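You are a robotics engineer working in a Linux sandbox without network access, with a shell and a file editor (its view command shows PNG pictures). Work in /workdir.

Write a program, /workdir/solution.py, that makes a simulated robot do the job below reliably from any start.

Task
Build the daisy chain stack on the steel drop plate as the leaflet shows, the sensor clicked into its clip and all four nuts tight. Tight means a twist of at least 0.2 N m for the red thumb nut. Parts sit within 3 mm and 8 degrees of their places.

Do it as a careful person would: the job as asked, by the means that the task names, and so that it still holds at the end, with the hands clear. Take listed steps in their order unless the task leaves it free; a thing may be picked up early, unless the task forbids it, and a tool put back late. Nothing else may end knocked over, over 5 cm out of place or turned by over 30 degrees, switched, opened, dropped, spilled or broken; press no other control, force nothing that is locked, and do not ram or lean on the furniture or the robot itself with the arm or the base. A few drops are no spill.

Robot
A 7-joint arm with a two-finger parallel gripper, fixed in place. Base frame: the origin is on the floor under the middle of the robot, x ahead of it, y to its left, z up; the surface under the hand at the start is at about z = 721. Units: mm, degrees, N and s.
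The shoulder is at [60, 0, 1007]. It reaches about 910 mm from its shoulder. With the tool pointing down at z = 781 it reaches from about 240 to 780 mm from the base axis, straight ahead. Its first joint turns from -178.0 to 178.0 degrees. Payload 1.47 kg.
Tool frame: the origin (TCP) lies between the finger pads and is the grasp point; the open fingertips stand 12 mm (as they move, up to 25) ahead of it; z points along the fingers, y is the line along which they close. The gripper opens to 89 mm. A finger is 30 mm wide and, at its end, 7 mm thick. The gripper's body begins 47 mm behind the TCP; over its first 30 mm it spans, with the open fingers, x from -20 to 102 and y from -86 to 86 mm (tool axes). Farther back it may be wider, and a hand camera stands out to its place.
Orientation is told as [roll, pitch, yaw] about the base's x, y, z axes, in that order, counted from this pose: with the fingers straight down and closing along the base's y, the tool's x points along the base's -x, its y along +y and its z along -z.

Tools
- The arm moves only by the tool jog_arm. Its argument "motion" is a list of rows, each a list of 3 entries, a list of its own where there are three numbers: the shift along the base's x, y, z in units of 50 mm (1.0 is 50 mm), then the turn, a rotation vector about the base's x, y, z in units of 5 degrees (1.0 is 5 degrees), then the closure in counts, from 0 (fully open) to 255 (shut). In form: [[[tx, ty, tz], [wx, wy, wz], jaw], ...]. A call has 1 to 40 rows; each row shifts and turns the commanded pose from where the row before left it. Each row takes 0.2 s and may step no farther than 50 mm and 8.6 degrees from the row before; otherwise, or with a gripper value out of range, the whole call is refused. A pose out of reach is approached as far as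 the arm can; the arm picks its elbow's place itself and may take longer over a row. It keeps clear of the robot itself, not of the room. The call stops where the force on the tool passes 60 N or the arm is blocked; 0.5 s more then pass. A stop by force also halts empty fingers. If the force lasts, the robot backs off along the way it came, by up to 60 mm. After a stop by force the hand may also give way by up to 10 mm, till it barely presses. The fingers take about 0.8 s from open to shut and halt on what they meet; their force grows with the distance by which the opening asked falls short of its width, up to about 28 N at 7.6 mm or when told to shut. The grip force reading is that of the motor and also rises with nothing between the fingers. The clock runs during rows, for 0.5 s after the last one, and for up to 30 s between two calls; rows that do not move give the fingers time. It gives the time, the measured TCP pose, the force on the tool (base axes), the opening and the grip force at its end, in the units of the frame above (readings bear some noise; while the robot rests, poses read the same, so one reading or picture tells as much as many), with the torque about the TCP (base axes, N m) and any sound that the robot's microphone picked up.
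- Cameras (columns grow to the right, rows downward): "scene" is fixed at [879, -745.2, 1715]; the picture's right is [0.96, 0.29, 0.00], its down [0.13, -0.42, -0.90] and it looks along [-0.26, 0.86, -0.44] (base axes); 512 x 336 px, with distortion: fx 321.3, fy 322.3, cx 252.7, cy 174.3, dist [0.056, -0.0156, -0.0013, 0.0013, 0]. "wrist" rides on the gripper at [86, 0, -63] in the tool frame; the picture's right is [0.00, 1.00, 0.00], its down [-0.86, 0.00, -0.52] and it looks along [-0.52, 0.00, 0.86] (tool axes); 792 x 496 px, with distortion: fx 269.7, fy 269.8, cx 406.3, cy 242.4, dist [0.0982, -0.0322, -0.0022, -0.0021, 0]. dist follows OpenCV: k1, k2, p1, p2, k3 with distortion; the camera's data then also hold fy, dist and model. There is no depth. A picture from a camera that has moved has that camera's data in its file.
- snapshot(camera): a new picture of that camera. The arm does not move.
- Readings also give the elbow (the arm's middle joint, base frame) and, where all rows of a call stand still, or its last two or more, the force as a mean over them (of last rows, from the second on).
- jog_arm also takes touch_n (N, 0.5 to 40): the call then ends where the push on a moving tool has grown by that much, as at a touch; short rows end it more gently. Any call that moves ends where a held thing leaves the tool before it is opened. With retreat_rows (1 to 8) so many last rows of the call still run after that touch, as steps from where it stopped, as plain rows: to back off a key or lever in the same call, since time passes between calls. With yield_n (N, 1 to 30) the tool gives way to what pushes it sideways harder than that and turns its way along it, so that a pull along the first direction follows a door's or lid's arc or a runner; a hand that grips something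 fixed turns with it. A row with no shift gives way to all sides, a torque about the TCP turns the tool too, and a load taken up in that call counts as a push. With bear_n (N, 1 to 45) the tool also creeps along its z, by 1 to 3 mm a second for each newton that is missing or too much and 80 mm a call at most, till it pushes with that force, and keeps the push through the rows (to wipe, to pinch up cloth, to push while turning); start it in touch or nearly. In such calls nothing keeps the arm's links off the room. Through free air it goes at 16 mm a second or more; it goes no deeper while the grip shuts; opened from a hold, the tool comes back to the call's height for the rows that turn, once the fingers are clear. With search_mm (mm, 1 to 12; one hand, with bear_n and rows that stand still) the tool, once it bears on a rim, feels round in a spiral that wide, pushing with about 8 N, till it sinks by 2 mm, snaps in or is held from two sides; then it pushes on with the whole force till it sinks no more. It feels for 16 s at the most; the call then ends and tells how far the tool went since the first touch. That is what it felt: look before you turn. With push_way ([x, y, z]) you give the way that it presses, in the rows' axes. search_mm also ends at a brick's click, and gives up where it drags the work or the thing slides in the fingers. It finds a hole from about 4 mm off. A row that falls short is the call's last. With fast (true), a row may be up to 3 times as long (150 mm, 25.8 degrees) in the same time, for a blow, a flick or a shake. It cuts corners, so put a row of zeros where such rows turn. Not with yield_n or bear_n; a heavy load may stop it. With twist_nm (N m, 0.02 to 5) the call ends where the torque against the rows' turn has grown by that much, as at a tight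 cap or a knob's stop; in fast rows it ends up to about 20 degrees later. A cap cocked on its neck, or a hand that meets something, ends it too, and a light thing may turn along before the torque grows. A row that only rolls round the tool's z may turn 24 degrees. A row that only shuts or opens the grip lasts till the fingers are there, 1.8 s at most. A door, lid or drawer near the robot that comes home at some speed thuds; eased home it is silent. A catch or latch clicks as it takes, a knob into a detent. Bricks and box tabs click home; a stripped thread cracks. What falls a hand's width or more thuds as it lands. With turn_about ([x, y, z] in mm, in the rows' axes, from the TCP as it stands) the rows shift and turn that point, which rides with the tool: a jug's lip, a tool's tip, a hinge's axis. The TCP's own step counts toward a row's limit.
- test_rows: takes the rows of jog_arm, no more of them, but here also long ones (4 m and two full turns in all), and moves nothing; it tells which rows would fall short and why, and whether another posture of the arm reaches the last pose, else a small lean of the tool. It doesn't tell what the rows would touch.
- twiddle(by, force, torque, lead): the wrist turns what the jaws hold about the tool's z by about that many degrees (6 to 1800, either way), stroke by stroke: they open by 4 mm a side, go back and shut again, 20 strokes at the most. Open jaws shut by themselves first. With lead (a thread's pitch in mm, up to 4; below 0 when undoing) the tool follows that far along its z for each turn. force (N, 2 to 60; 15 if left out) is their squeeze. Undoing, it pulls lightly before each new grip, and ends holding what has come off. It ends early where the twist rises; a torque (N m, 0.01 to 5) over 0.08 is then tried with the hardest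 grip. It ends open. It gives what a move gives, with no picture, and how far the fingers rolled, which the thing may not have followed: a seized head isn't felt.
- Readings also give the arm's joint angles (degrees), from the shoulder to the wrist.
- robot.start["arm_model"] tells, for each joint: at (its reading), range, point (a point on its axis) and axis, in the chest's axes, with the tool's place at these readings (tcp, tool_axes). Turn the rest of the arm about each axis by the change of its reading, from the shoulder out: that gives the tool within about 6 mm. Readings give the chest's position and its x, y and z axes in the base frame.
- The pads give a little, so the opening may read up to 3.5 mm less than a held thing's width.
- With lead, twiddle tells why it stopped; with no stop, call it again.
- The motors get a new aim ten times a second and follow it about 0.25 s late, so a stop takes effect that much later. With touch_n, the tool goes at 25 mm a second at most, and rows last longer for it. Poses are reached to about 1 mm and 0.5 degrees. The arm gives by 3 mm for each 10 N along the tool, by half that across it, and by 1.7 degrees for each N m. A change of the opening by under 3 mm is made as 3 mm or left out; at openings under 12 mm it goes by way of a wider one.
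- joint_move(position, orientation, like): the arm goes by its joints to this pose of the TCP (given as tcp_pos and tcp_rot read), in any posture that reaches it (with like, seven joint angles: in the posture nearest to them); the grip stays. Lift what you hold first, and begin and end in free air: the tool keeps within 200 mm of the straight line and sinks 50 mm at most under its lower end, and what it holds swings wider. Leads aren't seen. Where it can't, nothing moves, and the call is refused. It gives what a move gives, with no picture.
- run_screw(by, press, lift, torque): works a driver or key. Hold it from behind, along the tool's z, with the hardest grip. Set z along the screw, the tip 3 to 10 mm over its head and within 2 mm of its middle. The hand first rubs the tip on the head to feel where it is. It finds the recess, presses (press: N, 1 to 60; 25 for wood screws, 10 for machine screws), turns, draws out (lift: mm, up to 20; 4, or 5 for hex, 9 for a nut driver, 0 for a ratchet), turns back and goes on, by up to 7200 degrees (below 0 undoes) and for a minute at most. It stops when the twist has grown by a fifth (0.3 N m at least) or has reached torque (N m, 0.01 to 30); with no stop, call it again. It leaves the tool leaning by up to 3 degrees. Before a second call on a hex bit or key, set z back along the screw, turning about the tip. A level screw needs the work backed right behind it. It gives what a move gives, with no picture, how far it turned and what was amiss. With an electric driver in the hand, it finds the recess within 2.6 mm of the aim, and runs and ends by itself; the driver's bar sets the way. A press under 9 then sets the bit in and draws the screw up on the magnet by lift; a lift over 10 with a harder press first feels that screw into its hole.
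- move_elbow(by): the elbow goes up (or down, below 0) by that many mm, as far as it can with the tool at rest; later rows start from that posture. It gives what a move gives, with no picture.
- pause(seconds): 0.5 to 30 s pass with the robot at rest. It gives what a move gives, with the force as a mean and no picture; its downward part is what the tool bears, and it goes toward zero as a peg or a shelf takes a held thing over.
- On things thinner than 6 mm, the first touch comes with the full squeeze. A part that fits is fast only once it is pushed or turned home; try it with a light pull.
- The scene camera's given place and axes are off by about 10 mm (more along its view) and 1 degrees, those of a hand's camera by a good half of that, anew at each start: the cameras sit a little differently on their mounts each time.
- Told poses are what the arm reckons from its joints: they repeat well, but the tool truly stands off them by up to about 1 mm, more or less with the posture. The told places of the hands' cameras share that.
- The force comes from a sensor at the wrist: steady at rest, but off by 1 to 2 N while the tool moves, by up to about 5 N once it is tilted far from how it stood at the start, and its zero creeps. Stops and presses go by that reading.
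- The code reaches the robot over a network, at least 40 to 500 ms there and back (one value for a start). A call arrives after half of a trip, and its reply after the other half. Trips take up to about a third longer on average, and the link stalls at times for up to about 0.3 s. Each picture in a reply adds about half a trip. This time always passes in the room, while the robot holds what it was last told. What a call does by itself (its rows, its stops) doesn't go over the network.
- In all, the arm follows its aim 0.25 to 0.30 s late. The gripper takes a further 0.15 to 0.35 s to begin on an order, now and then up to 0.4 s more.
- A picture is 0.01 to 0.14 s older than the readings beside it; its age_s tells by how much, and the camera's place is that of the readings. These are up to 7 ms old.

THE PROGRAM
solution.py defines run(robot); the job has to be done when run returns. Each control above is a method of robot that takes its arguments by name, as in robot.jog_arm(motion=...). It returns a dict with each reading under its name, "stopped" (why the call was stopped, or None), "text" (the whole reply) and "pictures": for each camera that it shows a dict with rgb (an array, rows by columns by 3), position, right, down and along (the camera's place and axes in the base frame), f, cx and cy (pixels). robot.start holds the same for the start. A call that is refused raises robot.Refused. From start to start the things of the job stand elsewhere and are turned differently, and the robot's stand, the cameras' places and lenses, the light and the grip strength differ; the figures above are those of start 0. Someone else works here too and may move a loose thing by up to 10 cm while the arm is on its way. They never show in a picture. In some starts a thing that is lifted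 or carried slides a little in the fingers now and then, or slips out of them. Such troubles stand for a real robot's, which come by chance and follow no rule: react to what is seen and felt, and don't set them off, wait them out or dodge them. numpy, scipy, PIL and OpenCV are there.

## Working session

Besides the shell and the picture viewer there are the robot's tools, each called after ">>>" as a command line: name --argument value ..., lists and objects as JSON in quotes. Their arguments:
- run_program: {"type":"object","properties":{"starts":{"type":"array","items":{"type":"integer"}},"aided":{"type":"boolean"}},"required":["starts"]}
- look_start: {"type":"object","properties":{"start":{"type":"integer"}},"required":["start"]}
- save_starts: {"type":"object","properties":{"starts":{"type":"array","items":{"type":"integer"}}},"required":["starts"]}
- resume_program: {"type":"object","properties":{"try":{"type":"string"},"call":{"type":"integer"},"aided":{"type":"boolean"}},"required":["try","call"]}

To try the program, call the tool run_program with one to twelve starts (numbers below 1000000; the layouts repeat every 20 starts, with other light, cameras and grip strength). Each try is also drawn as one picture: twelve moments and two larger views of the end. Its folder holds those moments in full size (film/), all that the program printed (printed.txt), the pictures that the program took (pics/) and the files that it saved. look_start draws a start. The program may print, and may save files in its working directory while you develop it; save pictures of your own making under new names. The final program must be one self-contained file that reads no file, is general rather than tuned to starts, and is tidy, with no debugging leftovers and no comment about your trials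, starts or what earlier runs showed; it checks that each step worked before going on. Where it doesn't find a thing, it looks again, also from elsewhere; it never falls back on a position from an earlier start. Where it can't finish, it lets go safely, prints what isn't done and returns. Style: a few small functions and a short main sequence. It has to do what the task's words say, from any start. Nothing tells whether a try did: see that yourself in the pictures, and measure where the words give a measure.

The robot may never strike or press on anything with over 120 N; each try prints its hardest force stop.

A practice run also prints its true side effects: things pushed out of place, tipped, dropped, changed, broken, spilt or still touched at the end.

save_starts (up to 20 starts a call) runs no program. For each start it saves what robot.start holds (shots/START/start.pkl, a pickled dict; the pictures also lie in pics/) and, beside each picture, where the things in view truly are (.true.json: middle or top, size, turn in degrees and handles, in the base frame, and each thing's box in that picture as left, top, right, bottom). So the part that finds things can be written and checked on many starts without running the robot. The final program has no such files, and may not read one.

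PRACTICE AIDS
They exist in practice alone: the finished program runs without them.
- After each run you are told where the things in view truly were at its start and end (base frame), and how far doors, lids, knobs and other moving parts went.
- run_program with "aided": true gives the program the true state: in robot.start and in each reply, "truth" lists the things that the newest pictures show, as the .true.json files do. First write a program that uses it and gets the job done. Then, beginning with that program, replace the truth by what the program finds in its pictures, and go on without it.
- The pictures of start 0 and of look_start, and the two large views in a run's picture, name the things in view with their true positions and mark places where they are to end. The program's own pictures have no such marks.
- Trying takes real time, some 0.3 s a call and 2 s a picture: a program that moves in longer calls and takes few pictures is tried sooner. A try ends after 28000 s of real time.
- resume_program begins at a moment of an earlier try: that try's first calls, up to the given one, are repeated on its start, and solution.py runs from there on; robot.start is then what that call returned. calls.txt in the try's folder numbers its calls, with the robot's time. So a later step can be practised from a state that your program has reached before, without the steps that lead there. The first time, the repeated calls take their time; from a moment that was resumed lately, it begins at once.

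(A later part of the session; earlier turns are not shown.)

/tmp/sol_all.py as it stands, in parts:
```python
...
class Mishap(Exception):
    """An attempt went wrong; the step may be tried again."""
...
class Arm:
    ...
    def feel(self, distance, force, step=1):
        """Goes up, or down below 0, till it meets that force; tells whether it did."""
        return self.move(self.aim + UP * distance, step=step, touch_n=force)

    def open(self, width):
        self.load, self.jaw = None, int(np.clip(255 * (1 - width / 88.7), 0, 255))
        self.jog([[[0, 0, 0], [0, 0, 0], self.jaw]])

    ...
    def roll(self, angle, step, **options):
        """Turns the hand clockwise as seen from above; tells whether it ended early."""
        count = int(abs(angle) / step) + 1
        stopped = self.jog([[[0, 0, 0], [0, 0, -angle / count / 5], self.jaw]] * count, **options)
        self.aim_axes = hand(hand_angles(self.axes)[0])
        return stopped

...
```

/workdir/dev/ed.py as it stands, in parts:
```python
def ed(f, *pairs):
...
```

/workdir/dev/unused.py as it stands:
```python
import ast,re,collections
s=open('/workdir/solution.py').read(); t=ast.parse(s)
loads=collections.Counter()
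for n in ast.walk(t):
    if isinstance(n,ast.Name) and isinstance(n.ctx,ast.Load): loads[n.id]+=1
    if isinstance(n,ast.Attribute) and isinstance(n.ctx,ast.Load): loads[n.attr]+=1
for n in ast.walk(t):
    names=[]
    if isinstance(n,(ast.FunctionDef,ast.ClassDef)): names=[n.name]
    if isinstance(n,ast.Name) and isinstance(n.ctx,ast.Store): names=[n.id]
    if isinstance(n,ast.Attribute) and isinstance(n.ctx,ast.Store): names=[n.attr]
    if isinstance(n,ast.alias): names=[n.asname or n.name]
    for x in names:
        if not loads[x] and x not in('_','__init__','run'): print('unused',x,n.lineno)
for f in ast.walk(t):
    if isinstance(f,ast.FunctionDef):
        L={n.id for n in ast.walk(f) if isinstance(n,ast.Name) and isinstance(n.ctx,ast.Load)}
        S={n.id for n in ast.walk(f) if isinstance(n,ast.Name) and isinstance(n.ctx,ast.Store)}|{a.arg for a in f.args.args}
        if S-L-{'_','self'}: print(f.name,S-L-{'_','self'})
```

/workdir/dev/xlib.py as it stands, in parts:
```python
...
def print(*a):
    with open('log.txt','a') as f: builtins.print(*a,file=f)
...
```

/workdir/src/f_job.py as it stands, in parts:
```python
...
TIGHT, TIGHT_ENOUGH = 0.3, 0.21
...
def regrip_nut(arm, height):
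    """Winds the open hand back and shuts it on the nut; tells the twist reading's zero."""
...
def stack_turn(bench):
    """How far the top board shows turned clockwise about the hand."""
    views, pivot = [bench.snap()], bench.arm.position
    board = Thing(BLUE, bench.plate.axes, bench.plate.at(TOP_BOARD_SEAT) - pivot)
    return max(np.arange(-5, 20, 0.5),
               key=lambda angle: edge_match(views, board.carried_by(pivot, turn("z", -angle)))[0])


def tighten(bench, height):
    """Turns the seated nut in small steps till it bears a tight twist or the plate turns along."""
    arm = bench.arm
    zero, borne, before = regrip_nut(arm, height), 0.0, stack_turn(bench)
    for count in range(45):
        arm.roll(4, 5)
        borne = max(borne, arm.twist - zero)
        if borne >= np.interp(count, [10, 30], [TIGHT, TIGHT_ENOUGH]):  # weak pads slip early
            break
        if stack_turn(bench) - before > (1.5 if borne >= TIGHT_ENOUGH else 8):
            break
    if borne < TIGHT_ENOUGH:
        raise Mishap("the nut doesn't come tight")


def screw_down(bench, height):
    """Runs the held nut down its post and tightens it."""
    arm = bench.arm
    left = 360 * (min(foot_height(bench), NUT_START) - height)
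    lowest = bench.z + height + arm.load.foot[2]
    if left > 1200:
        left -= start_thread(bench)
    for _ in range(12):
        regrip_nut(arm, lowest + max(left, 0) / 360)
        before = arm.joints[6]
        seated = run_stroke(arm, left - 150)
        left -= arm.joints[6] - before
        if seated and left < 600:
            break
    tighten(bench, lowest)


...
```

```bash
cd /workdir && W=150 dev/L 026_start44 698 716; echo; awk '$1>=538 && $1<=562' runs/026_start38/log.txt | grep -v TRUE | cut -c1-165
```

```text
698 977 feel_way_in.feel {touch_n: 4} [303.4 482.4 814.0] [0.0 -0.2 23.6] F [0.2 -0.8 3.5] w 24.2 J7 -135 foot [-70.65 -28.49 60.8 ] 
699 978 feel_way_in.feel {touch_n: 8} [302.5 481.9 816.8] [0.0 -0.1 23.7] F [0.1 0.0 -0.3] w 24.2 J7 -136 foot [-70.92 -29.53 63.6 ] 
700 979 feel_way_in [303.6 483.2 816.9] [0.0 -0.1 23.7] F [0.1 0.0 -0.2] w 24.2 J7 -136 foot [-71.11 -27.84 63.7 ] 
701 981 feel_way_in.feel {touch_n: 4} [304.0 483.6 814.0] [0.0 -0.2 23.7] F [-0.5 -0.4 3.5] w 23.8 J7 -135 foot [-71.11 -27.23 60.8 ] 
702 982 feel_way_in.feel {touch_n: 8} [303.8 483.1 817.5] [0.0 -0.1 23.7] F [0.0 -0.1 -0.1] w 23.8 J7 -136 foot [-70.9 -27.76 64.3 ] 
703 983 feel_way_in [301.4 481.9 817.5] [0.0 -0.1 23.7] F [0.1 0.1 -0.2] w 23.8 J7 -135 foot [-71.68 -30.33 64.3 ] 
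704 985 feel_way_in.feel {touch_n: 4} [301.9 482.2 814.0] [0.0 -0.1 23.7] F [0.0 0.3 0.5] w 23.8 J7 -135 foot [-71.55 -29.77 60.8 ] STOP 7: touch
705 991 screw_down.start_thread.roll {bear_n: 4} [302.1 482.6 813.9] [0.0 -0.2 87.8] F [-1.0 -0.2 5.4] w 23.8 J7 142 foot [-72.45 -29.47 60.7 ] 
706 992 screw_down.start_thread.feel {touch_n: 10} [301.9 482.1 813.9] [-0.1 -0.3 88.0] F [0.6 0.4 3.3] w 23.8 J7 141 foot [-72.23 -29.88 60.7 ] 
707 994 screw_down.start_thread.feel {touch_n: 3} [301.2 481.9 815.8] [0.0 -0.1 88.2] F [-0.1 -0.2 -0.3] w 23.8 J7 141 foot [-72.53 -30.64 62.6 ] 
708 996 screw_down.start_thread.feel {touch_n: 3} [301.4 482.1 813.9] [0.0 -0.1 88.2] F [-0.1 0.0 0.4] w 23.8 J7 141 foot [-72.54 -30.36 60.7 ] STOP 6
709 1002 screw_down.start_thread.roll [301.1 481.9 813.8] [0.0 -0.1 29.7] F [0.0 0.0 -0.2] w 23.8 J7 -138 foot [-71.95 -30.53 60.6 ] 
710 1007 screw_down.start_thread.roll {bear_n: 4} [301.7 482.7 813.6] [0.1 -0.2 91.5] F [0.0 0.6 4.4] w 23.8 J7 141 foot [-72.87 -29.76 60.4 ] 
711 1008 screw_down.start_thread.feel {touch_n: 10} [301.8 482.5 813.6] [0.0 -0.3 91.8] F [0.1 0.6 3.2] w 23.8 J7 140 foot [-72.66 -29.76 60.4 ] 
712 1010 screw_down.start_thread.feel {touch_n: 3} [301.4 481.3 815.6] [0.1 -0.2 91.9] F [0.0 -0.2 -0.3] w 23.8 J7 140 foot [-72.06 -30.94 62.4 ] 
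713 1012 screw_down.start_thread.feel {touch_n: 3} [301.6 481.9 813.7] [0.1 -0.1 91.9] F [-0.1 0.0 0.4] w 23.8 J7 140 foot [-72.32 -30.42 60.5 ] STOP 
714 1018 screw_down.start_thread.roll [301.4 481.5 813.6] [-0.1 0.0 31.9] F [0.2 -0.1 0.0] w 23.8 J7 -137 foot [-71.44 -30.64 60.4 ] 
714 1018 MISHAP screw_down.start_thread the nut didnt take the thread
715 1020 recover.feel {touch_n: 9} [301.8 481.8 839.3] [-0.1 -0.1 32.3] F [-0.2 0.1 -0.2] w 23.8 J7 -138 foot [-71.38 -30.09 86.1 ] 

538 891 fetch.pick.grasp.travel.move  [259.0, 787.7, 833.1] [0.4, 39.8, -135.8] F [1.0, -0.8, 0.0] Tz 0.12 w 48.5 J7 71   
539 894 fetch.pick.grasp.travel.move {'touch_n': 8} [258.0, 787.6, 777.5] [0.4, 40.1, -135.7] F [0.4, -0.3, -0.5] Tz 0.07 w 48.5 J7 75   
540 894   > fetch.pick.grasp.rate blue b [264.58 792.62 718.37] yaw 133.8 tilt 0.0/0 s=0.76 loc [-240.23  180.22    0.37]
541 898 fetch.pick.grasp.move {'touch_n': 4} [258.8, 787.5, 749.3] [0.4, 40.1, -135.7] F [0.1, -1.1, -0.2] Tz 0.09 w 48.5 J7 76   
542 900 fetch.pick.grasp.shut.open  [258.8, 787.4, 749.3] [0.4, 40.1, -135.7] F [0.4, -1.0, -0.1] Tz 0.1 w 32.0 J7 76   
543 900   > fetch.pick.sight_load 0.1
544 902 fetch.pick.rise.move  [258.0, 787.1, 867.2] [0.4, 40.1, -135.7] F [0.9, -0.4, -0.6] Tz 0.1 w 32.0 J7 69 foot [-240.7   179.51  118.29]  
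546 907 fetch.set_down.travel.move  [130.3, 565.1, 867.5] [0.4, 40.0, -66.6] F [0.4, -0.2, -0.1] Tz 0.02 w 32.0 J7 107 foot [-184.39  -73.22  118.57]  
547 912 fetch.set_down.travel.move {'touch_n': 8} [130.3, 565.3, 762.7] [0.4, 40.1, -66.7] F [0.8, -0.1, -0.2] Tz 0.07 w 32.0 J7 95 foot [-184.57  -73.04   13.79]  
548 916 fetch.set_down.feel.move {'touch_n': 3} [129.7, 565.3, 749.7] [0.4, 40.1, -66.7] F [0.5, -0.6, 0.7] Tz 0.04 w 32.0 J7 94 foot [-185.    -73.46    0.79]  STOP
549 917 fetch.set_down.open  [129.9, 565.4, 749.7] [0.4, 40.1, -66.7] F [0.9, -0.2, 0.2] Tz 0.07 w 47.9 J7 94   
550 919 fetch.set_down.rise.move  [130.3, 565.3, 832.8] [0.4, 40.1, -66.7] F [0.5, -0.1, 0.0] Tz 0.05 w 47.9 J7 97   
551 922 fetch.set_down.move  [131.0, 564.6, 832.0] [0.1, -0.1, -96.9] F [0.5, -1.3, -1.4] Tz 0.0 w 47.9 J7 169   
552 924 fetch.set_down.straighten.go_home.move  [115.2, 446.5, 1000.2] [0.1, 0.2, -96.8] F [0.3, -1.0, 0.2] Tz 0.01 w 47.9 J7 158   
553 924 REFUSED joint_move fetch.set_down.straighten.go_home it found no way there; nothing moved
554 925 recover.let_go.open  [115.2, 446.8, 1000.0] [0.1, 0.1, -96.8] F [0.1, -1.1, 0.1] Tz 0.0 w 60.1 J7 158   
555 931 recover.straighten.go_home  [114.8, 446.3, 999.8] [0.3, -0.1, -97.1] F [0.2, -0.4, 0.0] Tz 0.0 w 60.1 J7 0   
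556 932 on_seat.open  [115.3, 446.4, 999.8] [0.1, 0.1, -97.0] F [0.1, -0.7, -0.1] Tz 0.01 w 88.8 J7 0   
557 935 on_seat.follow_plate.look_at.travel.move  [266.7, 521.2, 833.8] [-0.4, 0.0, -96.9] F [0.2, -1.0, -0.1] Tz 0.0 w 88.8 J7 -17   
559 937 on_seat.follow_plate.look_at.travel.move  [330.5, 491.6, 832.1] [0.1, 0.3, -97.0] F [0.6, -1.0, 0.1] Tz 0.0 w 88.8 J7 -24   
560 937   > on_seat.follow_plate steel  [310.32 495.86 718.  ] yaw -44.3 tilt 0.0/-15 s=0.43 match 0.43
560 937   > on_seat.rate blue b [298.94 506.03 770.52] yaw -44.4 tilt 0.0/-14 s=0.00 loc [-15.25  -0.68  52.52]
561 939 fetch.locate.open  [330.5, 491.6, 832.3] [0.1, 0.3, -97.0] F [0.3, -0.9, 0.2] Tz 0.0 w 88.8 J7 -24   
562 940 fetch.locate.sweep.open  [330.5, 491.7, 832.3] [0.1, 0.3, -97.0] F [0.5, -0.6, -0.2] Tz 0.0 w 88.8 J7 -24   
```

```bash
cd /workdir && awk '$1>=560 && $1<=760' runs/026_start44/log.txt | grep "steel\|TRUE held\|sight_load\|feel_way_in.feel.*: 4" | grep -v "TRUE.*tilt 0$^" | sed -E 's/\[[-0-9., ]+\] \[[-0-9., ]+\] F//' | awk '!/TRUE/ || ($1>670 && $1<690)' | cut -c1-140; python /tmp/pj.py | tail -12
```

```text
561 794   > on_seat.follow_plate steel  [374.24 450.59 723.7 ] yaw -46.4 tilt 0.0/-29 s=0.29 match 0.29
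575 811   > fetch.pick.sight_load 0.2
578 818   > put_on.line_up.follow_plate steel  [373.5  451.03 723.7 ] yaw -46.4 tilt 0.0/-28 s=0.54 match 0.54
581 820   > put_on.line_up.sight_load 0.6
583 822   > put_on.line_up steel  [373.51 451.08 723.7 ] yaw -46.4 tilt 0.0/-26 s=0.54
584 824 put_on.feel_way_in.feel.move {'touch_n': 4}  [-0.1, 0.4, 0.2] Tz 0.01 w 24.6 J7 -139 foot [39.96 28.15 59.1 ]  STOP stopped in row 7
676 946   > on_seat.follow_plate steel  [373.49 451.08 723.7 ] yaw -46.6 tilt 0.0/-25 s=0.37 match 0.37
689 964    TRUE held off [-0.61 -0.64  0.2 ] tilt 0
689 964   > fetch.pick.sight_load -0.2
692 971   > put_on.line_up.follow_plate steel  [373.26 450.75 723.7 ] yaw -46.7 tilt 0.0/-24 s=0.48 match 0.48
695 974   > put_on.line_up.sight_load 0.2
697 975   > put_on.line_up steel  [373.25 450.8  723.7 ] yaw -46.7 tilt 0.0/-22 s=0.48
698 977 put_on.feel_way_in.feel.move {'touch_n': 4}  [0.2, -0.8, 3.5] Tz 0.0 w 24.2 J7 -135 foot [-70.65 -28.49  60.8 ]  
701 981 put_on.feel_way_in.feel.move {'touch_n': 4}  [-0.5, -0.4, 3.5] Tz 0.0 w 23.8 J7 -135 foot [-71.11 -27.23  60.8 ]  
704 985 put_on.feel_way_in.feel.move {'touch_n': 4}  [0.0, 0.3, 0.5] Tz 0.0 w 23.8 J7 -135 foot [-71.55 -29.77  60.8 ]  STOP stopped in row 
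726 1038   > on_seat.follow_plate steel  [375.2  448.58 723.7 ] yaw -45.9 tilt 0.0/-21 s=0.56 match 0.56
739 1053   > fetch.pick.sight_load -0.2
742 1059   > put_on.line_up.follow_plate steel  [375.03 448.69 723.7 ] yaw -45.9 tilt 0.0/-20 s=0.46 match 0.46
745 1061   > put_on.line_up.sight_load 0.3
747 1063   > put_on.line_up steel  [374.97 448.65 723.7 ] yaw -45.9 tilt 0.0/-19 s=0.46
748 1065 put_on.feel_way_in.feel.move {'touch_n': 4}  [-0.2, 0.0, 0.1] Tz 0.01 w 23.8 J7 -129 foot [-71.64 -29.41  59.4 ]  STOP stopped in r
/025_start93 (745, 14, 'n.line_up.follow_plate') [-2.69  0.   -0.1 ] 0.59
/025_start93 (816, 14, 'on_seat.follow_plate') [ 3.52 -1.44 -4.2 ] 0.53
/026_start88 (850, 14, 'on_seat.follow_plate') [ 2.9   0.81 -3.6 ] 0.57
Counter({'other': 2591, 'nut': 689})
sensor [(1, 43), (2, 17), (3, 2), (4, 2), (5, 2), (6, 5), (8, 2), (11, 1), (12, 1)]
silver [(1, 234), (2, 29), (3, 8), (4, 1), (6, 3), (12, 1)]
green [(1, 59), (3, 4), (4, 2), (5, 1), (12, 1)]
brass [(1, 217), (2, 22), (3, 7), (4, 1), (5, 1)]
blue [(1, 49), (2, 3), (4, 1), (10, 1)]
thumb [(1, 136), (2, 4), (3, 2), (6, 1), (12, 1)]
other [0.23 0.3  0.34 0.39 0.43]
nut [0.26 0.29 0.31 0.37 0.43]
```

```bash
cd /workdir && cat > /tmp/e24.py <<'EOF'
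exec(open('dev/ed.py').read())
ed('src/f_job.py',
('def tighten(bench, height):','def screw_down'),
'''def tighten(bench, height):
    """Turns the seated nut on in small steps till it bears a tight twist at rest.

    Less margin has to do where the pads slip or the loose plate starts to turn along.
    """
    arm = bench.arm
    zero, borne, before = regrip_nut(arm, height), 0.0, stack_turn(bench)
    for count in range(45):
        arm.roll(4, 5)
        borne, turned = max(borne, arm.twist - zero), stack_turn(bench) - before
        wanted = TIGHT_ENOUGH if turned > 1.5 else np.interp(count, [10, 30], [TIGHT, TIGHT_ENOUGH])
        if borne >= wanted:
            return
        if turned > 10:
            break
        if turned > 1.5:
            arm.feel(height - 3 - arm.aim[2], 20)  # holds the plate down on the bench
    raise Mishap("the nut doesn't come tight")


''')
EOF
python /tmp/e24.py && sed -i 's/^_CAP, _CHECK.*/_CAP, _CHECK, _DROP, _CALM, _STEPS = 2200, False, 0, 0.6, None; _BIAS = {}; TIGHT, TIGHT_ENOUGH = .45, .36/' dev/hook.py && sh dev/mk.sh
```

```text
(no output)
```

>>> run_program --starts '[88,93]' --aided true

```text
start 88: the program ran to its end; ended at 1640 s after 1263 calls; force stops 0; side effects: none; picture: runs/027_start88/film.png
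truly, at the start (base frame, mm): short silver spacer middle [501.0, 464.0, 719.0], turned 3.0 degrees; long brass spacer middle [459.0, 365.0, 731.0], turned -175.0 degrees; short silver spacer middle [382.0, 409.0, 719.0], turned 66.0 degrees; long brass spacer middle [449.0, 507.0, 725.0], turned -163.0 degrees; short silver spacer middle [430.0, 137.0, 719.0], turned -111.0 degrees; long brass spacer middle [457.0, 281.0, 731.0], turned 104.0 degrees; short silver spacer middle [170.0, 390.0, 719.0], turned 151.0 degrees; long brass spacer middle [546.0, 441.0, 725.0], turned 162.0 degrees; green daisy chain board middle [34.0, 497.0, 721.0], turned 4.0 degrees; blue daisy chain board middle [115.0, 654.0, 721.0], turned -60.0 degrees; red thumb nut middle [361.0, 593.0, 720.0], turned -69.0 degrees; red thumb nut middle [535.0, 277.0, 720.0], turned -46.0 degrees; red thumb nut middle [408.0, 464.0, 720.0], turned 49.0 degrees; red thumb nut middle [320.0, 327.0, 720.0], turned 155.0 degrees; purple shock sensor middle [311.0, 536.0, 721.0], turned 154.0 degrees; steel drop plate middle [258.0, 455.0, 743.0], turned -38.0 degrees
truly, at the end (base frame, mm): long brass spacer middle [187.0, 567.0, 752.0], turned 128.0 degrees; long brass spacer middle [98.0, 498.0, 752.0], turned -133.0 degrees; green daisy chain board middle [160.0, 510.0, 747.0], turned -143.0 degrees; blue daisy chain board middle [160.0, 509.0, 772.0], turned -143.0 degrees; red thumb nut middle [361.0, 593.0, 720.0], turned -69.0 degrees; red thumb nut middle [535.0, 277.0, 720.0], turned -46.0 degrees; red thumb nut middle [408.0, 464.0, 720.0], turned 49.0 degrees; red thumb nut middle [222.0, 520.0, 773.0], turned 77.0 degrees; purple shock sensor middle [85.0, 451.0, 739.0], turned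 -51.0 degrees; steel drop plate middle [148.0, 499.0, 743.0], turned -143.0 degrees; daisy chain stack leaflet middle [491.0, 701.0, 845.0], turned -33.0 degrees
Stopped: the nut doesn't come tight. Not fitted: thumb nut, thumb nut, thumb nut, thumb nut

start 93: the program ran to its end; ended at 1278 s after 813 calls; force stops 0; side effects: none; picture: runs/027_start93/film.png
truly, at the start (base frame, mm): short silver spacer middle [391.0, 358.0, 735.0], turned -43.0 degrees; long brass spacer middle [588.0, 265.0, 741.0], turned 42.0 degrees; short silver spacer middle [754.0, 351.0, 735.0], turned -85.0 degrees; long brass spacer middle [338.0, 348.0, 741.0], turned -26.0 degrees; short silver spacer middle [630.0, 168.0, 741.0], turned -77.0 degrees; long brass spacer middle [656.0, 100.0, 741.0], turned -142.0 degrees; short silver spacer middle [638.0, 342.0, 735.0], turned 14.0 degrees; long brass spacer middle [507.0, 55.0, 741.0], turned -22.0 degrees; green daisy chain board middle [434.0, 225.0, 737.0], turned 89.0 degrees; blue daisy chain board middle [276.0, 452.0, 737.0], turned 175.0 degrees; red thumb nut middle [526.0, 473.0, 736.0], turned -59.0 degrees; red thumb nut middle [707.0, 106.0, 736.0], turned -70.0 degrees; red thumb nut middle [582.0, 15.0, 736.0], turned -98.0 degrees; red thumb nut middle [620.0, 400.0, 736.0], turned -6.0 degrees; purple shock sensor middle [572.0, 439.0, 737.0], turned -141.0 degrees
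truly, at the end (base frame, mm): green daisy chain board middle [480.0, 388.0, 763.0], turned -60.0 degrees; blue daisy chain board middle [480.0, 387.0, 788.0], turned -60.0 degrees; red thumb nut middle [478.0, 451.0, 789.0], turned -146.0 degrees; red thumb nut middle [427.0, 422.0, 789.0], turned -68.0 degrees; red thumb nut middle [482.0, 325.0, 789.0], turned 53.0 degrees; red thumb nut middle [533.0, 353.0, 789.0], turned -65.0 degrees; purple shock sensor middle [527.0, 305.0, 755.0], turned -59.0 degrees; steel drop plate middle [488.0, 374.0, 759.0], turned -61.0 degrees
```

```bash
cd /workdir && dev/M 027; for d in runs/027*; do awk '/tighten.regrip_nut.move/{match($0,/Tz [^ ]+/); printf "\n zero %s:",substr($0,RSTART+3,RLENGTH-3)} /tighten.roll/{match($0,/[^ ]+ Tz [^ ]+/); printf " F%s",substr($0,RSTART,RLENGTH)} /tighten.feel/{printf " PRESS"} /> .*stack_turn/{printf "(%s)",$5}' $d/log.txt | sed 's/\] Tz 0/:/g'; echo; done
```

```text
== 027_start88 done at: 237 282 324 372 414 462 510 550 594 644 744 
  screw_down.tighten the nut doesn't come tight @584,683,769,867,971,1069,1161,1261
== 027_start93 done at: 210 248 298 339 423 470 513 550 587 627 672 833 982 1129 1272 

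 zero 0.0:(-0.5) F0.5:.13(0.0) F0.9:.16(0.0) F-0.2:.2(0.0) F0.1:.26(0.0) F0.5:.2(0.0) F-0.3:.28(0.0) F-0.1:.23(0.0) F-0.3:.19(0.0) F-0.2:.13(0.0) F0.0:.08(0.0) F0.0:.2(0.5) F0.1:.26(0.0) F1.7:.13(1.5) PRESS F4.5:.12(4.5) PRESS F2.6:.32(4.0) PRESS F3.0:.26(4.5) PRESS F2.8:.22(4.5) PRESS F3.2:.21(4.5) PRESS F3.4:.16(4.5) PRESS F2.6:.09(4.5) PRESS F1.6:.18(4.5) PRESS F3.1:.25(6.0) PRESS F4.0:.18(8.0) PRESS F3.1:.07(11.5)
 zero 0.0:(2.5) F0.4:.22(2.5) F-0.2:.16(2.5) F-0.1:.11(2.5) F0.1:.18(2.5) F0.0:.3(2.5) F-0.2:.16(5.5) PRESS F5.8:.08(7.5) PRESS F4.4:.25(7.5) PRESS F3.8:.17(7.5) PRESS F3.5:.2(7.5) PRESS F3.0:.15(7.5) PRESS F3.3:.12(7.5) PRESS F3.8:.1(7.5) PRESS F4.0:.22(7.5) PRESS F4.6:.33(7.5) PRESS F3.5:.27(7.0) PRESS F2.9:.26(7.5) PRESS F2.8:.19(7.5) PRESS F1.6:.17(7.5) PRESS F2.9:.11(8.0) PRESS F2.8:.1(8.0) PRESS F2.7:.27(8.0) PRESS F2.6:.32(8.0) PRESS F2.2:.08(12.5) PRESS F-0.3:.07(16.0)
 zero -0.02:(0.5) F-0.1:.28(2.5) PRESS F4.5:.3(2.5) PRESS F4.3:.21(2.5) PRESS F4.4:.21(2.5) PRESS F4.5:.15(2.5) PRESS F3.0:.13(2.5) PRESS F2.5:.1(2.5) PRESS F2.7:.2(2.5) PRESS F4.3:.28(2.5) PRESS F4.1:.29(2.5) PRESS F4.2:.23(2.5) PRESS F4.2:.2(2.5) PRESS F2.3:.15(2.0) F1.9:.09(2.5) PRESS F1.8:.13(2.5) PRESS F0.1:.24(2.5) PRESS F-0.2:.1(4.5) PRESS F-0.3:.08(8.5) PRESS F-0.3:.18(11.0)
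 zero -0.01:(5.0) F-0.2:.19(4.5) F-0.4:.2(4.5) F-0.3:.13(5.0) F-0.4:.12(5.0) F0.1:.25(5.0) F0.5:.13(6.5) F-0.2:.2(10.5) PRESS F5.2:.29(10.5) PRESS F4.6:.23(10.5) PRESS F4.4:.21(10.0) PRESS F3.1:.11(10.0) PRESS F3.5:.1(10.5) PRESS F2.4:.14(10.0) PRESS F2.3:.24(10.0) PRESS F2.4:.25(10.5) PRESS F2.4:.31(10.5) PRESS F2.7:.25(10.5) PRESS F2.4:.23(10.5) PRESS F0.1:.18(10.5) PRESS F0.0:.15(10.5) PRESS F0.6:.14(10.5) PRESS F-0.4:.28(10.5) PRESS F-0.2:.11(12.0) PRESS F-0.4:.18(14.5) PRESS F0.8] Tz -0.03(18.0)
 zero 0.0:(4.0) F-0.2:.2(4.0) F0.4:.12(4.0) F-0.3:.09(4.0) F-0.2:.2(4.0) F0.1:.32(4.0) F-0.1] Tz -0.04(8.0) PRESS F5.6:.29(10.5) PRESS F4.8:.31(10.0) PRESS F3.8:.27(10.0) PRESS F3.3:.2(10.0) PRESS F5.0:.15(10.0) PRESS F4.4:.14(10.0) PRESS F3.6:.11(10.0) PRESS F2.8:.26(10.0) PRESS F3.8:.35(10.0) PRESS F3.1:.29(13.0) PRESS F3.6:.23(13.0) PRESS F3.5:.17(13.0) PRESS F2.8:.15(10.5) PRESS F3.0:.13(10.5) PRESS F2.5:.16(10.5) PRESS F1.3:.23(10.5) PRESS F-0.1:.16(12.0) PRESS F-0.3] Tz -0.07(16.0)
 zero -0.01:(-2.5) F-0.4:.26(-2.5) F-0.3:.22(-2.5) F-0.2:.19(-3.0) F-0.2:.15(-2.5) F-0.5:.14(-2.5) F-0.4:.28(-2.5) F0.0:.14(-1.0) F-0.1:.07(2.0) PRESS F5.2:.32(2.0) PRESS F5.4:.27(2.5) PRESS F5.2:.2(2.0) PRESS F3.8:.17(2.5) PRESS F3.3:.11(2.0) PRESS F3.7:.13(2.0) PRESS F2.8:.29(2.5) PRESS F4.0:.16(4.5) PRESS F3.9:.3(4.5) PRESS F4.8:.24(4.5) PRESS F3.2:.21(4.5) PRESS F2.6:.16(4.5) PRESS F0.3:.13(4.5) PRESS F-0.1:.15(4.5) PRESS F-0.2:.22(4.5) PRESS F0.3:.23(6.0) PRESS F-0.3:.15(9.0)
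 zero 0.0:(1.0) F-0.6:.08(1.0) F-0.3:.2(1.0) F-0.3:.31(1.0) F0.8:.13(4.5) PRESS F5.3:.27(4.5) PRESS F5.1:.22(4.5) PRESS F4.1:.22(4.5) PRESS F3.4:.19(4.5) PRESS F1.1:.1(4.5) PRESS F3.3:.12(4.5) PRESS F3.2:.23(4.5) PRESS F4.5:.3(4.0) PRESS F4.6:.32(4.5) PRESS F4.4:.23(4.0) PRESS F4.2:.19(4.0) PRESS F2.1:.14(4.0) PRESS F1.8:.12(4.0) PRESS F-0.1:.13(4.5) PRESS F-0.3:.23(4.0) PRESS F-0.3:.34(5.5) PRESS F-0.3:.03(9.5) PRESS F-0.3:.04(13.0)
 zero 0.0:(-3.0) F-0.2:.29(-2.5) F0.1:.24(-2.5) F-0.1:.16(-2.5) F-0.2:.12(-2.5) F-0.2:.1(-2.5) F-0.2:.25(-2.5) F0.4:.19(-1.5) F0.8:.09(2.5) PRESS F5.3:.29(2.5) PRESS F4.2:.27(2.5) PRESS F4.7:.18(2.5) PRESS F4.8:.17(2.5) PRESS F5.3:.09(2.5) PRESS F3.1:.12(2.5) PRESS F3.4:.23(2.5) PRESS F3.1:.35(2.5) PRESS F4.5:.32(2.0) PRESS F4.6:.22(2.0) PRESS F4.4:.18(2.0) PRESS F2.2:.15(2.0) PRESS F2.3:.12(2.0) PRESS F0.1:.18(2.0) PRESS F-0.1:.26(1.5) PRESS F0.7:.18(3.5) PRESS F1.1:.13(7.0) PRESS F-0.3:.13(11.0)

 zero 0.0:(-0.5) F-0.7:.14(0.0) F-0.4:.11(-0.5) F-0.7:.22(-0.5) F-0.5:.19(0.0) F-0.7:.24(0.0) F-0.6:.25(0.0) F-0.5:.25(0.0) F-0.8:.36(0.0) F-0.8:.49(0.5)
 zero 0.02:(-0.5) F-0.6:.15(-0.5) F-0.1:.21(-0.5) F-1.0:.15(-0.5) F-0.7:.26(-0.5) F-0.8:.24(-0.5) F-0.8:.3(-0.5) F-0.9:.38(-0.5) F-0.9:.39(-0.5) F0.5:.39(-0.5) F-0.4:.25(2.5)
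 zero 0.02:(0.0) F1.5:.08(0.0) F0.2:.2(0.5) F-0.5:.26(0.5) F-0.4:.22(0.0) F-0.7:.3(0.5) F-0.2:.37(0.5) F0.4:.42(0.5) F0.3:.16(2.0)
 zero 0.02:(-0.5) F1.2:.14(0.0) F0.8:.09(0.0) F1.3:.17(0.0) F-0.3:.33(0.5) F0.0:.38(1.5)
```

```bash
cd /workdir && cat > /tmp/e25.py <<'EOF'
exec(open('dev/ed.py').read())
ed('src/f_job.py',
'''        if turned > 10:
            break
''','''        if turned > 7.5:
            print(f"A thumb nut may not be tight: the plate turned along at {borne:.2f} N m.")
            return
''')
EOF
python /tmp/e25.py && sh dev/mk.sh final && python dev/unused.py; awk 'length>100{print FILENAME":"FNR": "length}' solution.py; grep -n -i "print\|open(\"\|open('\|start \|trial\|debug" solution.py; cp -r src /tmp/src_028; rm -rf runs/00[1245679]* runs/010*
```

```text
236:    return np.hstack([start + along * way, 0 * along + way / length])
768:            self.aim = start + way * ((self.position - start) @ way)
1303:NUT_START = 59.2  # height of a nut's foot where the thread begins; its pitch is 1 mm
1359:        feel_way_in(bench, NUT_START + 1.5 if kind is NUT else POST_TOP - 3.5, 1.4)
1454:            print(f"A thumb nut may not be tight: the plate turned along at {borne:.2f} N m.")
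1556:        print(f"Stopped: {error}. Not fitted:", ", ".join(kind.name for kind, _, _ in STEPS[done:]))
```

>>> run_program --starts '[310,311,312,313,314,315,316,317,318,319]'

```text
start 310: the program ran to its end; ended at 703 s after 489 calls; force stops 0; side effects: none; picture: runs/028_start310/film.png
truly, at the start (base frame, mm): short silver spacer middle [488.0, 596.0, 718.0], turned 85.0 degrees; long brass spacer middle [347.0, 267.0, 724.0], turned -46.0 degrees; short silver spacer middle [283.0, 419.0, 718.0], turned -164.0 degrees; long brass spacer middle [530.0, 261.0, 730.0], turned 28.0 degrees; short silver spacer middle [371.0, 195.0, 718.0], turned 82.0 degrees; long brass spacer middle [571.0, 408.0, 724.0], turned 174.0 degrees; short silver spacer middle [520.0, 482.0, 718.0], turned -174.0 degrees; long brass spacer middle [677.0, 213.0, 724.0], turned 66.0 degrees; green daisy chain board middle [168.0, 515.0, 720.0], turned -65.0 degrees; blue daisy chain board middle [379.0, 726.0, 720.0], turned -162.0 degrees; red thumb nut middle [664.0, 378.0, 719.0], turned 161.0 degrees; red thumb nut middle [481.0, 49.0, 719.0], turned -162.0 degrees; red thumb nut middle [603.0, 309.0, 725.0], turned 91.0 degrees; red thumb nut middle [467.0, 285.0, 720.0], turned -14.0 degrees; purple shock sensor middle [465.0, 546.0, 720.0], turned 47.0 degrees; steel drop plate middle [411.0, 429.0, 742.0], turned -51.0 degrees
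truly, at the end (base frame, mm): long brass spacer middle [459.0, 415.0, 751.0], turned -41.0 degrees; long brass spacer middle [343.0, 466.0, 751.0], turned 57.0 degrees; long brass spacer middle [389.0, 503.0, 751.0], turned -12.0 degrees; long brass spacer middle [414.0, 380.0, 751.0], turned -64.0 degrees; green daisy chain board middle [401.0, 441.0, 746.0], turned -51.0 degrees; blue daisy chain board middle [402.0, 287.0, 724.0], turned -56.0 degrees; red thumb nut middle [664.0, 378.0, 719.0], turned 161.0 degrees; red thumb nut middle [481.0, 49.0, 719.0], turned -162.0 degrees; red thumb nut middle [603.0, 309.0, 725.0], turned 91.0 degrees; red thumb nut middle [461.0, 327.0, 719.0], turned 31.0 degrees; purple shock sensor middle [460.0, 367.0, 738.0], turned 129.0 degrees; steel drop plate middle [411.0, 429.0, 742.0], turned -51.0 degrees; red banana plug middle [664.0, 125.0, 718.0], turned -48.0 degrees; red test lead middle [597.0, 32.0, 714.0]; daisy chain stack leaflet middle [674.0, 581.0, 845.0], turned -50.0 degrees
Stopped: it found no way there; nothing moved. Not fitted: blue board, thumb nut, thumb nut, thumb nut, thumb nut

start 311: the program ran to its end; ended at 1457 s after 928 calls; force stops 0; side effects: none; picture: runs/028_start311/film.png
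truly, at the start (base frame, mm): short silver spacer middle [671.0, 365.0, 720.0], turned -143.0 degrees; long brass spacer middle [280.0, 398.0, 726.0], turned 161.0 degrees; short silver spacer middle [426.0, 547.0, 720.0], turned 50.0 degrees; long brass spacer middle [281.0, 316.0, 726.0], turned 127.0 degrees; short silver spacer middle [321.0, 600.0, 720.0], turned -35.0 degrees; long brass spacer middle [482.0, 298.0, 732.0], turned 88.0 degrees; short silver spacer middle [350.0, 559.0, 720.0], turned -129.0 degrees; long brass spacer middle [344.0, 280.0, 726.0], turned -37.0 degrees; green daisy chain board middle [77.0, 520.0, 722.0], turned -79.0 degrees; blue daisy chain board middle [209.0, 678.0, 722.0], turned -44.0 degrees; red thumb nut middle [384.0, 305.0, 721.0], turned -28.0 degrees; red thumb nut middle [578.0, 222.0, 721.0], turned -94.0 degrees; red thumb nut middle [467.0, 520.0, 721.0], turned -116.0 degrees; red thumb nut middle [548.0, 390.0, 727.0], turned -57.0 degrees; purple shock sensor middle [341.0, 700.0, 722.0], turned 148.0 degrees; red test lead middle [641.0, 90.0, 716.0]
truly, at the end (base frame, mm): green daisy chain board middle [320.0, 464.0, 748.0], turned -39.0 degrees; blue daisy chain board middle [320.0, 464.0, 773.0], turned -39.0 degrees; red thumb nut middle [295.0, 522.0, 774.0], turned 30.0 degrees; red thumb nut middle [346.0, 407.0, 774.0], turned 92.0 degrees; red thumb nut middle [382.0, 452.0, 774.0], turned 163.0 degrees; red thumb nut middle [259.0, 477.0, 774.0], turned 25.0 degrees; purple shock sensor middle [395.0, 405.0, 740.0], turned 140.0 degrees; steel drop plate middle [333.0, 454.0, 744.0], turned -39.0 degrees; daisy chain stack leaflet middle [612.0, 638.0, 846.0], turned -30.0 degrees

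start 312: the program ran to its end; ended at 1653 s after 992 calls; force stops 0; side effects: none; picture: runs/028_start312/film.png
truly, at the start (base frame, mm): short silver spacer middle [490.0, 483.0, 732.0], turned -163.0 degrees; long brass spacer middle [359.0, 596.0, 738.0], turned -164.0 degrees; short silver spacer middle [374.0, 141.0, 732.0], turned -163.0 degrees; long brass spacer middle [268.0, 354.0, 738.0], turned -11.0 degrees; long brass spacer middle [520.0, 531.0, 738.0], turned -160.0 degrees; short silver spacer middle [288.0, 313.0, 732.0], turned 38.0 degrees; long brass spacer middle [448.0, 341.0, 744.0], turned -145.0 degrees; green daisy chain board middle [285.0, 681.0, 735.0], turned -144.0 degrees; blue daisy chain board middle [133.0, 714.0, 735.0], turned 65.0 degrees; red thumb nut middle [532.0, 232.0, 734.0], turned -151.0 degrees; red thumb nut middle [416.0, 284.0, 740.0], turned 112.0 degrees; red thumb nut middle [413.0, 559.0, 734.0], turned 39.0 degrees; red thumb nut middle [390.0, 222.0, 740.0], turned 154.0 degrees; purple shock sensor middle [406.0, 634.0, 734.0], turned -175.0 degrees; red test lead middle [516.0, 148.0, 729.0]; red banana plug middle [578.0, 249.0, 732.0], turned -43.0 degrees
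truly, at the end (base frame, mm): green daisy chain board middle [272.0, 490.0, 761.0], turned -46.0 degrees; blue daisy chain board middle [273.0, 490.0, 786.0], turned -47.0 degrees; red thumb nut middle [290.0, 429.0, 787.0], turned 41.0 degrees; red thumb nut middle [332.0, 469.0, 787.0], turned -107.0 degrees; red thumb nut middle [255.0, 550.0, 787.0], turned 34.0 degrees; red thumb nut middle [213.0, 510.0, 787.0], turned -88.0 degrees; purple shock sensor middle [338.0, 421.0, 753.0], turned 136.0 degrees; steel drop plate middle [283.0, 478.0, 757.0], turned -46.0 degrees; red banana plug middle [582.0, 252.0, 732.0], turned -49.0 degrees; red test lead middle [516.0, 151.0, 729.0]

start 313: the program ran to its end; ended at 1529 s after 956 calls; force stops 0; side effects: none; picture: runs/028_start313/film.png
truly, at the start (base frame, mm): short silver spacer middle [391.0, 358.0, 735.0], turned -43.0 degrees; long brass spacer middle [588.0, 265.0, 741.0], turned 42.0 degrees; short silver spacer middle [754.0, 351.0, 735.0], turned -85.0 degrees; long brass spacer middle [338.0, 348.0, 741.0], turned -26.0 degrees; short silver spacer middle [630.0, 168.0, 741.0], turned -77.0 degrees; long brass spacer middle [656.0, 100.0, 741.0], turned -142.0 degrees; short silver spacer middle [638.0, 342.0, 735.0], turned 14.0 degrees; long brass spacer middle [507.0, 55.0, 741.0], turned -22.0 degrees; green daisy chain board middle [434.0, 225.0, 737.0], turned 89.0 degrees; blue daisy chain board middle [276.0, 452.0, 737.0], turned 175.0 degrees; red thumb nut middle [526.0, 473.0, 736.0], turned -59.0 degrees; red thumb nut middle [707.0, 106.0, 736.0], turned -70.0 degrees; red thumb nut middle [582.0, 15.0, 736.0], turned -98.0 degrees; red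 thumb nut middle [620.0, 400.0, 736.0], turned -6.0 degrees; purple shock sensor middle [572.0, 439.0, 737.0], turned -141.0 degrees; steel drop plate middle [491.0, 373.0, 759.0], turned -52.0 degrees
truly, at the end (base frame, mm): green daisy chain board middle [481.0, 385.0, 763.0], turned -52.0 degrees; blue daisy chain board middle [480.0, 385.0, 788.0], turned -52.0 degrees; red thumb nut middle [469.0, 447.0, 789.0], turned -94.0 degrees; red thumb nut middle [424.0, 411.0, 789.0], turned -57.0 degrees; red thumb nut middle [493.0, 323.0, 789.0], turned 73.0 degrees; red thumb nut middle [539.0, 359.0, 789.0], turned -47.0 degrees; purple shock sensor middle [540.0, 310.0, 755.0], turned -54.0 degrees; steel drop plate middle [491.0, 372.0, 759.0], turned -52.0 degrees; red banana plug middle [750.0, 69.0, 735.0], turned -21.0 degrees

start 314: the program ran to its end; ended at 1491 s after 941 calls; force stops 0; side effects: none; picture: runs/028_start314/film.png
truly, at the start (base frame, mm): short silver spacer middle [700.0, 416.0, 718.0], turned 89.0 degrees; long brass spacer middle [516.0, 56.0, 724.0], turned -147.0 degrees; short silver spacer middle [582.0, 387.0, 718.0], turned -78.0 degrees; long brass spacer middle [427.0, 278.0, 724.0], turned 72.0 degrees; short silver spacer middle [403.0, 201.0, 718.0], turned -127.0 degrees; long brass spacer middle [461.0, 244.0, 724.0], turned 65.0 degrees; short silver spacer middle [653.0, 136.0, 718.0], turned -5.0 degrees; long brass spacer middle [378.0, 538.0, 724.0], turned -25.0 degrees; green daisy chain board middle [252.0, 538.0, 721.0], turned 30.0 degrees; blue daisy chain board middle [545.0, 526.0, 721.0], turned -25.0 degrees; red thumb nut middle [820.0, 353.0, 720.0],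 turned 179.0 degrees; red thumb nut middle [596.0, 226.0, 726.0], turned 164.0 degrees; red thumb nut middle [696.0, 352.0, 724.0], turned -44.0 degrees; red thumb nut middle [443.0, 160.0, 720.0], turned 137.0 degrees; purple shock sensor middle [413.0, 584.0, 720.0], turned -180.0 degrees; red test lead middle [670.0, 89.0, 715.0]
truly, at the end (base frame, mm): green daisy chain board middle [439.0, 433.0, 747.0], turned -50.0 degrees; blue daisy chain board middle [438.0, 432.0, 772.0], turned -50.0 degrees; red thumb nut middle [452.0, 371.0, 773.0], turned -30.0 degrees; red thumb nut middle [496.0, 408.0, 773.0], turned -50.0 degrees; red thumb nut middle [424.0, 494.0, 773.0], turned -18.0 degrees; red thumb nut middle [380.0, 457.0, 773.0], turned -79.0 degrees; purple shock sensor middle [499.0, 360.0, 738.0], turned 129.0 degrees; steel drop plate middle [448.0, 421.0, 743.0], turned -50.0 degrees; red test lead middle [670.0, 89.0, 715.0]

start 315: the program ran to its end; ended at 1258 s after 781 calls; force stops 0; side effects: none; picture: runs/028_start315/film.png
truly, at the start (base frame, mm): short silver spacer middle [497.0, 312.0, 741.0], turned -102.0 degrees; long brass spacer middle [464.0, 367.0, 747.0], turned -123.0 degrees; short silver spacer middle [608.0, 336.0, 735.0], turned -69.0 degrees; long brass spacer middle [454.0, 510.0, 741.0], turned -88.0 degrees; short silver spacer middle [158.0, 494.0, 735.0], turned -149.0 degrees; long brass spacer middle [436.0, 247.0, 747.0], turned -20.0 degrees; short silver spacer middle [304.0, 245.0, 735.0], turned -166.0 degrees; long brass spacer middle [276.0, 290.0, 741.0], turned 142.0 degrees; green daisy chain board middle [29.0, 580.0, 737.0], turned -133.0 degrees; blue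 daisy chain board middle [145.0, 666.0, 737.0], turned -32.0 degrees; red thumb nut middle [521.0, 192.0, 736.0], turned -152.0 degrees; red thumb nut middle [444.0, 192.0, 736.0], turned -168.0 degrees; red thumb nut middle [305.0, 362.0, 736.0], turned 35.0 degrees; red thumb nut middle [574.0, 297.0, 736.0], turned -148.0 degrees; purple shock sensor middle [316.0, 629.0, 737.0], turned -108.0 degrees
truly, at the end (base frame, mm): green daisy chain board middle [273.0, 518.0, 763.0], turned -43.0 degrees; blue daisy chain board middle [273.0, 519.0, 789.0], turned -43.0 degrees; red thumb nut middle [295.0, 459.0, 789.0], turned 52.0 degrees; red thumb nut middle [334.0, 502.0, 789.0], turned -10.0 degrees; red thumb nut middle [252.0, 578.0, 789.0], turned 154.0 degrees; red thumb nut middle [213.0, 536.0, 789.0], turned 88.0 degrees; purple shock sensor middle [343.0, 454.0, 755.0], turned 138.0 degrees; steel drop plate middle [285.0, 508.0, 759.0], turned -43.0 degrees; daisy chain stack leaflet middle [496.0, 663.0, 861.0], turned -43.0 degrees; red banana plug middle [600.0, 281.0, 735.0], turned -32.0 degrees; red test lead middle [539.0, 156.0, 731.0]

start 316: the program ran to its end; ended at 1119 s after 785 calls; force stops 0; side effects: none; picture: runs/028_start316/film.png
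truly, at the start (base frame, mm): short silver spacer middle [373.0, 588.0, 729.0], turned 29.0 degrees; long brass spacer middle [389.0, 229.0, 741.0], turned 43.0 degrees; short silver spacer middle [142.0, 383.0, 729.0], turned 123.0 degrees; long brass spacer middle [466.0, 281.0, 741.0], turned 53.0 degrees; short silver spacer middle [193.0, 354.0, 729.0], turned 137.0 degrees; long brass spacer middle [492.0, 473.0, 735.0], turned 152.0 degrees; long brass spacer middle [452.0, 397.0, 735.0], turned 70.0 degrees; green daisy chain board middle [161.0, 564.0, 731.0], turned -38.0 degrees; blue daisy chain board middle [254.0, 700.0, 731.0], turned 58.0 degrees; red thumb nut middle [547.0, 378.0, 731.0], turned -11.0 degrees; red thumb nut middle [501.0, 150.0, 730.0], turned 100.0 degrees; red thumb nut middle [199.0, 425.0, 730.0], turned -33.0 degrees; red thumb nut middle [264.0, 354.0, 730.0], turned -135.0 degrees; purple shock sensor middle [82.0, 495.0, 731.0], turned -69.0 degrees; steel drop plate middle [314.0, 435.0, 753.0], turned -48.0 degrees
truly, at the end (base frame, mm): green daisy chain board middle [303.0, 447.0, 757.0], turned -49.0 degrees; blue daisy chain board middle [303.0, 447.0, 783.0], turned -49.0 degrees; red thumb nut middle [244.0, 469.0, 783.0], turned 143.0 degrees; red thumb nut middle [318.0, 385.0, 783.0], turned -56.0 degrees; red thumb nut middle [362.0, 424.0, 783.0], turned 76.0 degrees; red thumb nut middle [288.0, 508.0, 783.0], turned 50.0 degrees; purple shock sensor middle [366.0, 375.0, 749.0], turned -47.0 degrees; steel drop plate middle [314.0, 435.0, 753.0], turned -49.0 degrees; daisy chain stack leaflet middle [627.0, 612.0, 855.0], turned -51.0 degrees

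start 317: the program ran to its end; ended at 1278 s after 828 calls; force stops 0; side effects: none; picture: runs/028_start317/film.png
truly, at the start (base frame, mm): short silver spacer middle [417.0, 593.0, 729.0], turned 138.0 degrees; long brass spacer middle [597.0, 275.0, 735.0], turned -43.0 degrees; short silver spacer middle [374.0, 116.0, 729.0], turned 73.0 degrees; long brass spacer middle [417.0, 271.0, 741.0], turned 175.0 degrees; short silver spacer middle [551.0, 474.0, 729.0], turned -24.0 degrees; long brass spacer middle [360.0, 543.0, 735.0], turned 14.0 degrees; short silver spacer middle [577.0, 209.0, 729.0], turned 81.0 degrees; long brass spacer middle [217.0, 434.0, 735.0], turned 105.0 degrees; green daisy chain board middle [63.0, 524.0, 731.0], turned -55.0 degrees; blue daisy chain board middle [183.0, 662.0, 731.0], turned -57.0 degrees; red thumb nut middle [271.0, 283.0, 730.0], turned -46.0 degrees; red thumb nut middle [537.0, 193.0, 730.0], turned -50.0 degrees; red thumb nut middle [427.0, 501.0, 730.0], turned 42.0 degrees; red thumb nut middle [519.0, 417.0, 730.0], turned 76.0 degrees; purple shock sensor middle [317.0, 665.0, 731.0], turned 134.0 degrees; steel drop plate middle [304.0, 452.0, 753.0], turned -49.0 degrees
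truly, at the end (base frame, mm): green daisy chain board middle [294.0, 464.0, 757.0], turned -50.0 degrees; blue daisy chain board middle [293.0, 464.0, 783.0], turned -50.0 degrees; red thumb nut middle [352.0, 440.0, 783.0], turned 60.0 degrees; red thumb nut middle [308.0, 402.0, 783.0], turned 133.0 degrees; red thumb nut middle [280.0, 525.0, 783.0], turned 119.0 degrees; red thumb nut middle [236.0, 487.0, 783.0], turned -122.0 degrees; purple shock sensor middle [356.0, 391.0, 749.0], turned -50.0 degrees; steel drop plate middle [304.0, 451.0, 753.0], turned -49.0 degrees; red banana plug middle [575.0, 154.0, 729.0], turned -26.0 degrees; daisy chain stack leaflet middle [477.0, 737.0, 856.0], turned -46.0 degrees

start 318: the program ran to its end; ended at 1368 s after 906 calls; force stops 0; side effects: none; picture: runs/028_start318/film.png
truly, at the start (base frame, mm): short silver spacer middle [441.0, 455.0, 724.0], turned -147.0 degrees; short silver spacer middle [448.0, 363.0, 730.0], turned 76.0 degrees; long brass spacer middle [499.0, 502.0, 730.0], turned 72.0 degrees; long brass spacer middle [386.0, 585.0, 730.0], turned 74.0 degrees; short silver spacer middle [514.0, 541.0, 724.0], turned 40.0 degrees; long brass spacer middle [437.0, 303.0, 736.0], turned 88.0 degrees; green daisy chain board middle [105.0, 587.0, 726.0], turned -9.0 degrees; blue daisy chain board middle [265.0, 793.0, 726.0], turned 134.0 degrees; red thumb nut middle [655.0, 451.0, 725.0], turned -168.0 degrees; red thumb nut middle [332.0, 356.0, 725.0], turned -38.0 degrees; red thumb nut middle [553.0, 217.0, 725.0], turned 136.0 degrees; red thumb nut middle [599.0, 280.0, 725.0], turned 22.0 degrees; purple shock sensor middle [460.0, 581.0, 726.0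], turned 58.0 degrees; red test lead middle [566.0, 139.0, 720.0]; yellow test lead middle [590.0, 97.0, 722.0]; red banana plug middle [616.0, 166.0, 724.0], turned -77.0 degrees
truly, at the end (base frame, mm): green daisy chain board middle [300.0, 509.0, 752.0], turned -43.0 degrees; blue daisy chain board middle [300.0, 509.0, 778.0], turned -44.0 degrees; red thumb nut middle [361.0, 491.0, 779.0], turned 146.0 degrees; red thumb nut middle [280.0, 569.0, 779.0], turned 113.0 degrees; red thumb nut middle [320.0, 449.0, 779.0], turned -34.0 degrees; red thumb nut middle [240.0, 527.0, 779.0], turned -123.0 degrees; purple shock sensor middle [369.0, 443.0, 744.0], turned 136.0 degrees; steel drop plate middle [312.0, 498.0, 748.0], turned -44.0 degrees; red test lead middle [566.0, 139.0, 720.0]

start 319: the program ran to its end; ended at 1502 s after 891 calls; force stops 0; side effects: none; picture: runs/028_start319/film.png
truly, at the start (base frame, mm): short silver spacer middle [89.0, 502.0, 732.0], turned 87.0 degrees; long brass spacer middle [360.0, 544.0, 738.0], turned 122.0 degrees; short silver spacer middle [310.0, 660.0, 732.0], turned 125.0 degrees; long brass spacer middle [457.0, 222.0, 738.0], turned -4.0 degrees; short silver spacer middle [308.0, 237.0, 732.0], turned -120.0 degrees; long brass spacer middle [93.0, 422.0, 738.0], turned -84.0 degrees; short silver spacer middle [268.0, 686.0, 732.0], turned 42.0 degrees; long brass spacer middle [346.0, 624.0, 738.0], turned 105.0 degrees; green daisy chain board middle [17.0, 672.0, 734.0], turned 135.0 degrees; blue daisy chain board middle [135.0, 750.0, 734.0], turned 148.0 degrees; red thumb nut middle [241.0, 292.0, 733.0], turned -176.0 degrees; red thumb nut middle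 [496.0, 331.0, 733.0], turned -178.0 degrees; red thumb nut middle [516.0, 538.0, 733.0], turned -82.0 degrees; red thumb nut middle [378.0, 374.0, 740.0], turned 96.0 degrees; purple shock sensor middle [132.0, 612.0, 734.0], turned -46.0 degrees; steel drop plate middle [230.0, 533.0, 756.0], turned -40.0 degrees
truly, at the end (base frame, mm): green daisy chain board middle [221.0, 541.0, 760.0], turned -42.0 degrees; blue daisy chain board middle [221.0, 542.0, 785.0], turned -42.0 degrees; red thumb nut middle [282.0, 527.0, 786.0], turned -57.0 degrees; red thumb nut middle [244.0, 483.0, 786.0], turned 37.0 degrees; red thumb nut middle [160.0, 557.0, 786.0], turned -124.0 degrees; red thumb nut middle [198.0, 601.0, 786.0], turned 80.0 degrees; purple shock sensor middle [292.0, 479.0, 752.0], turned -41.0 degrees; steel drop plate middle [233.0, 531.0, 756.0], turned -42.0 degrees; red banana plug middle [553.0, 284.0, 732.0], turned -13.0 degrees
```

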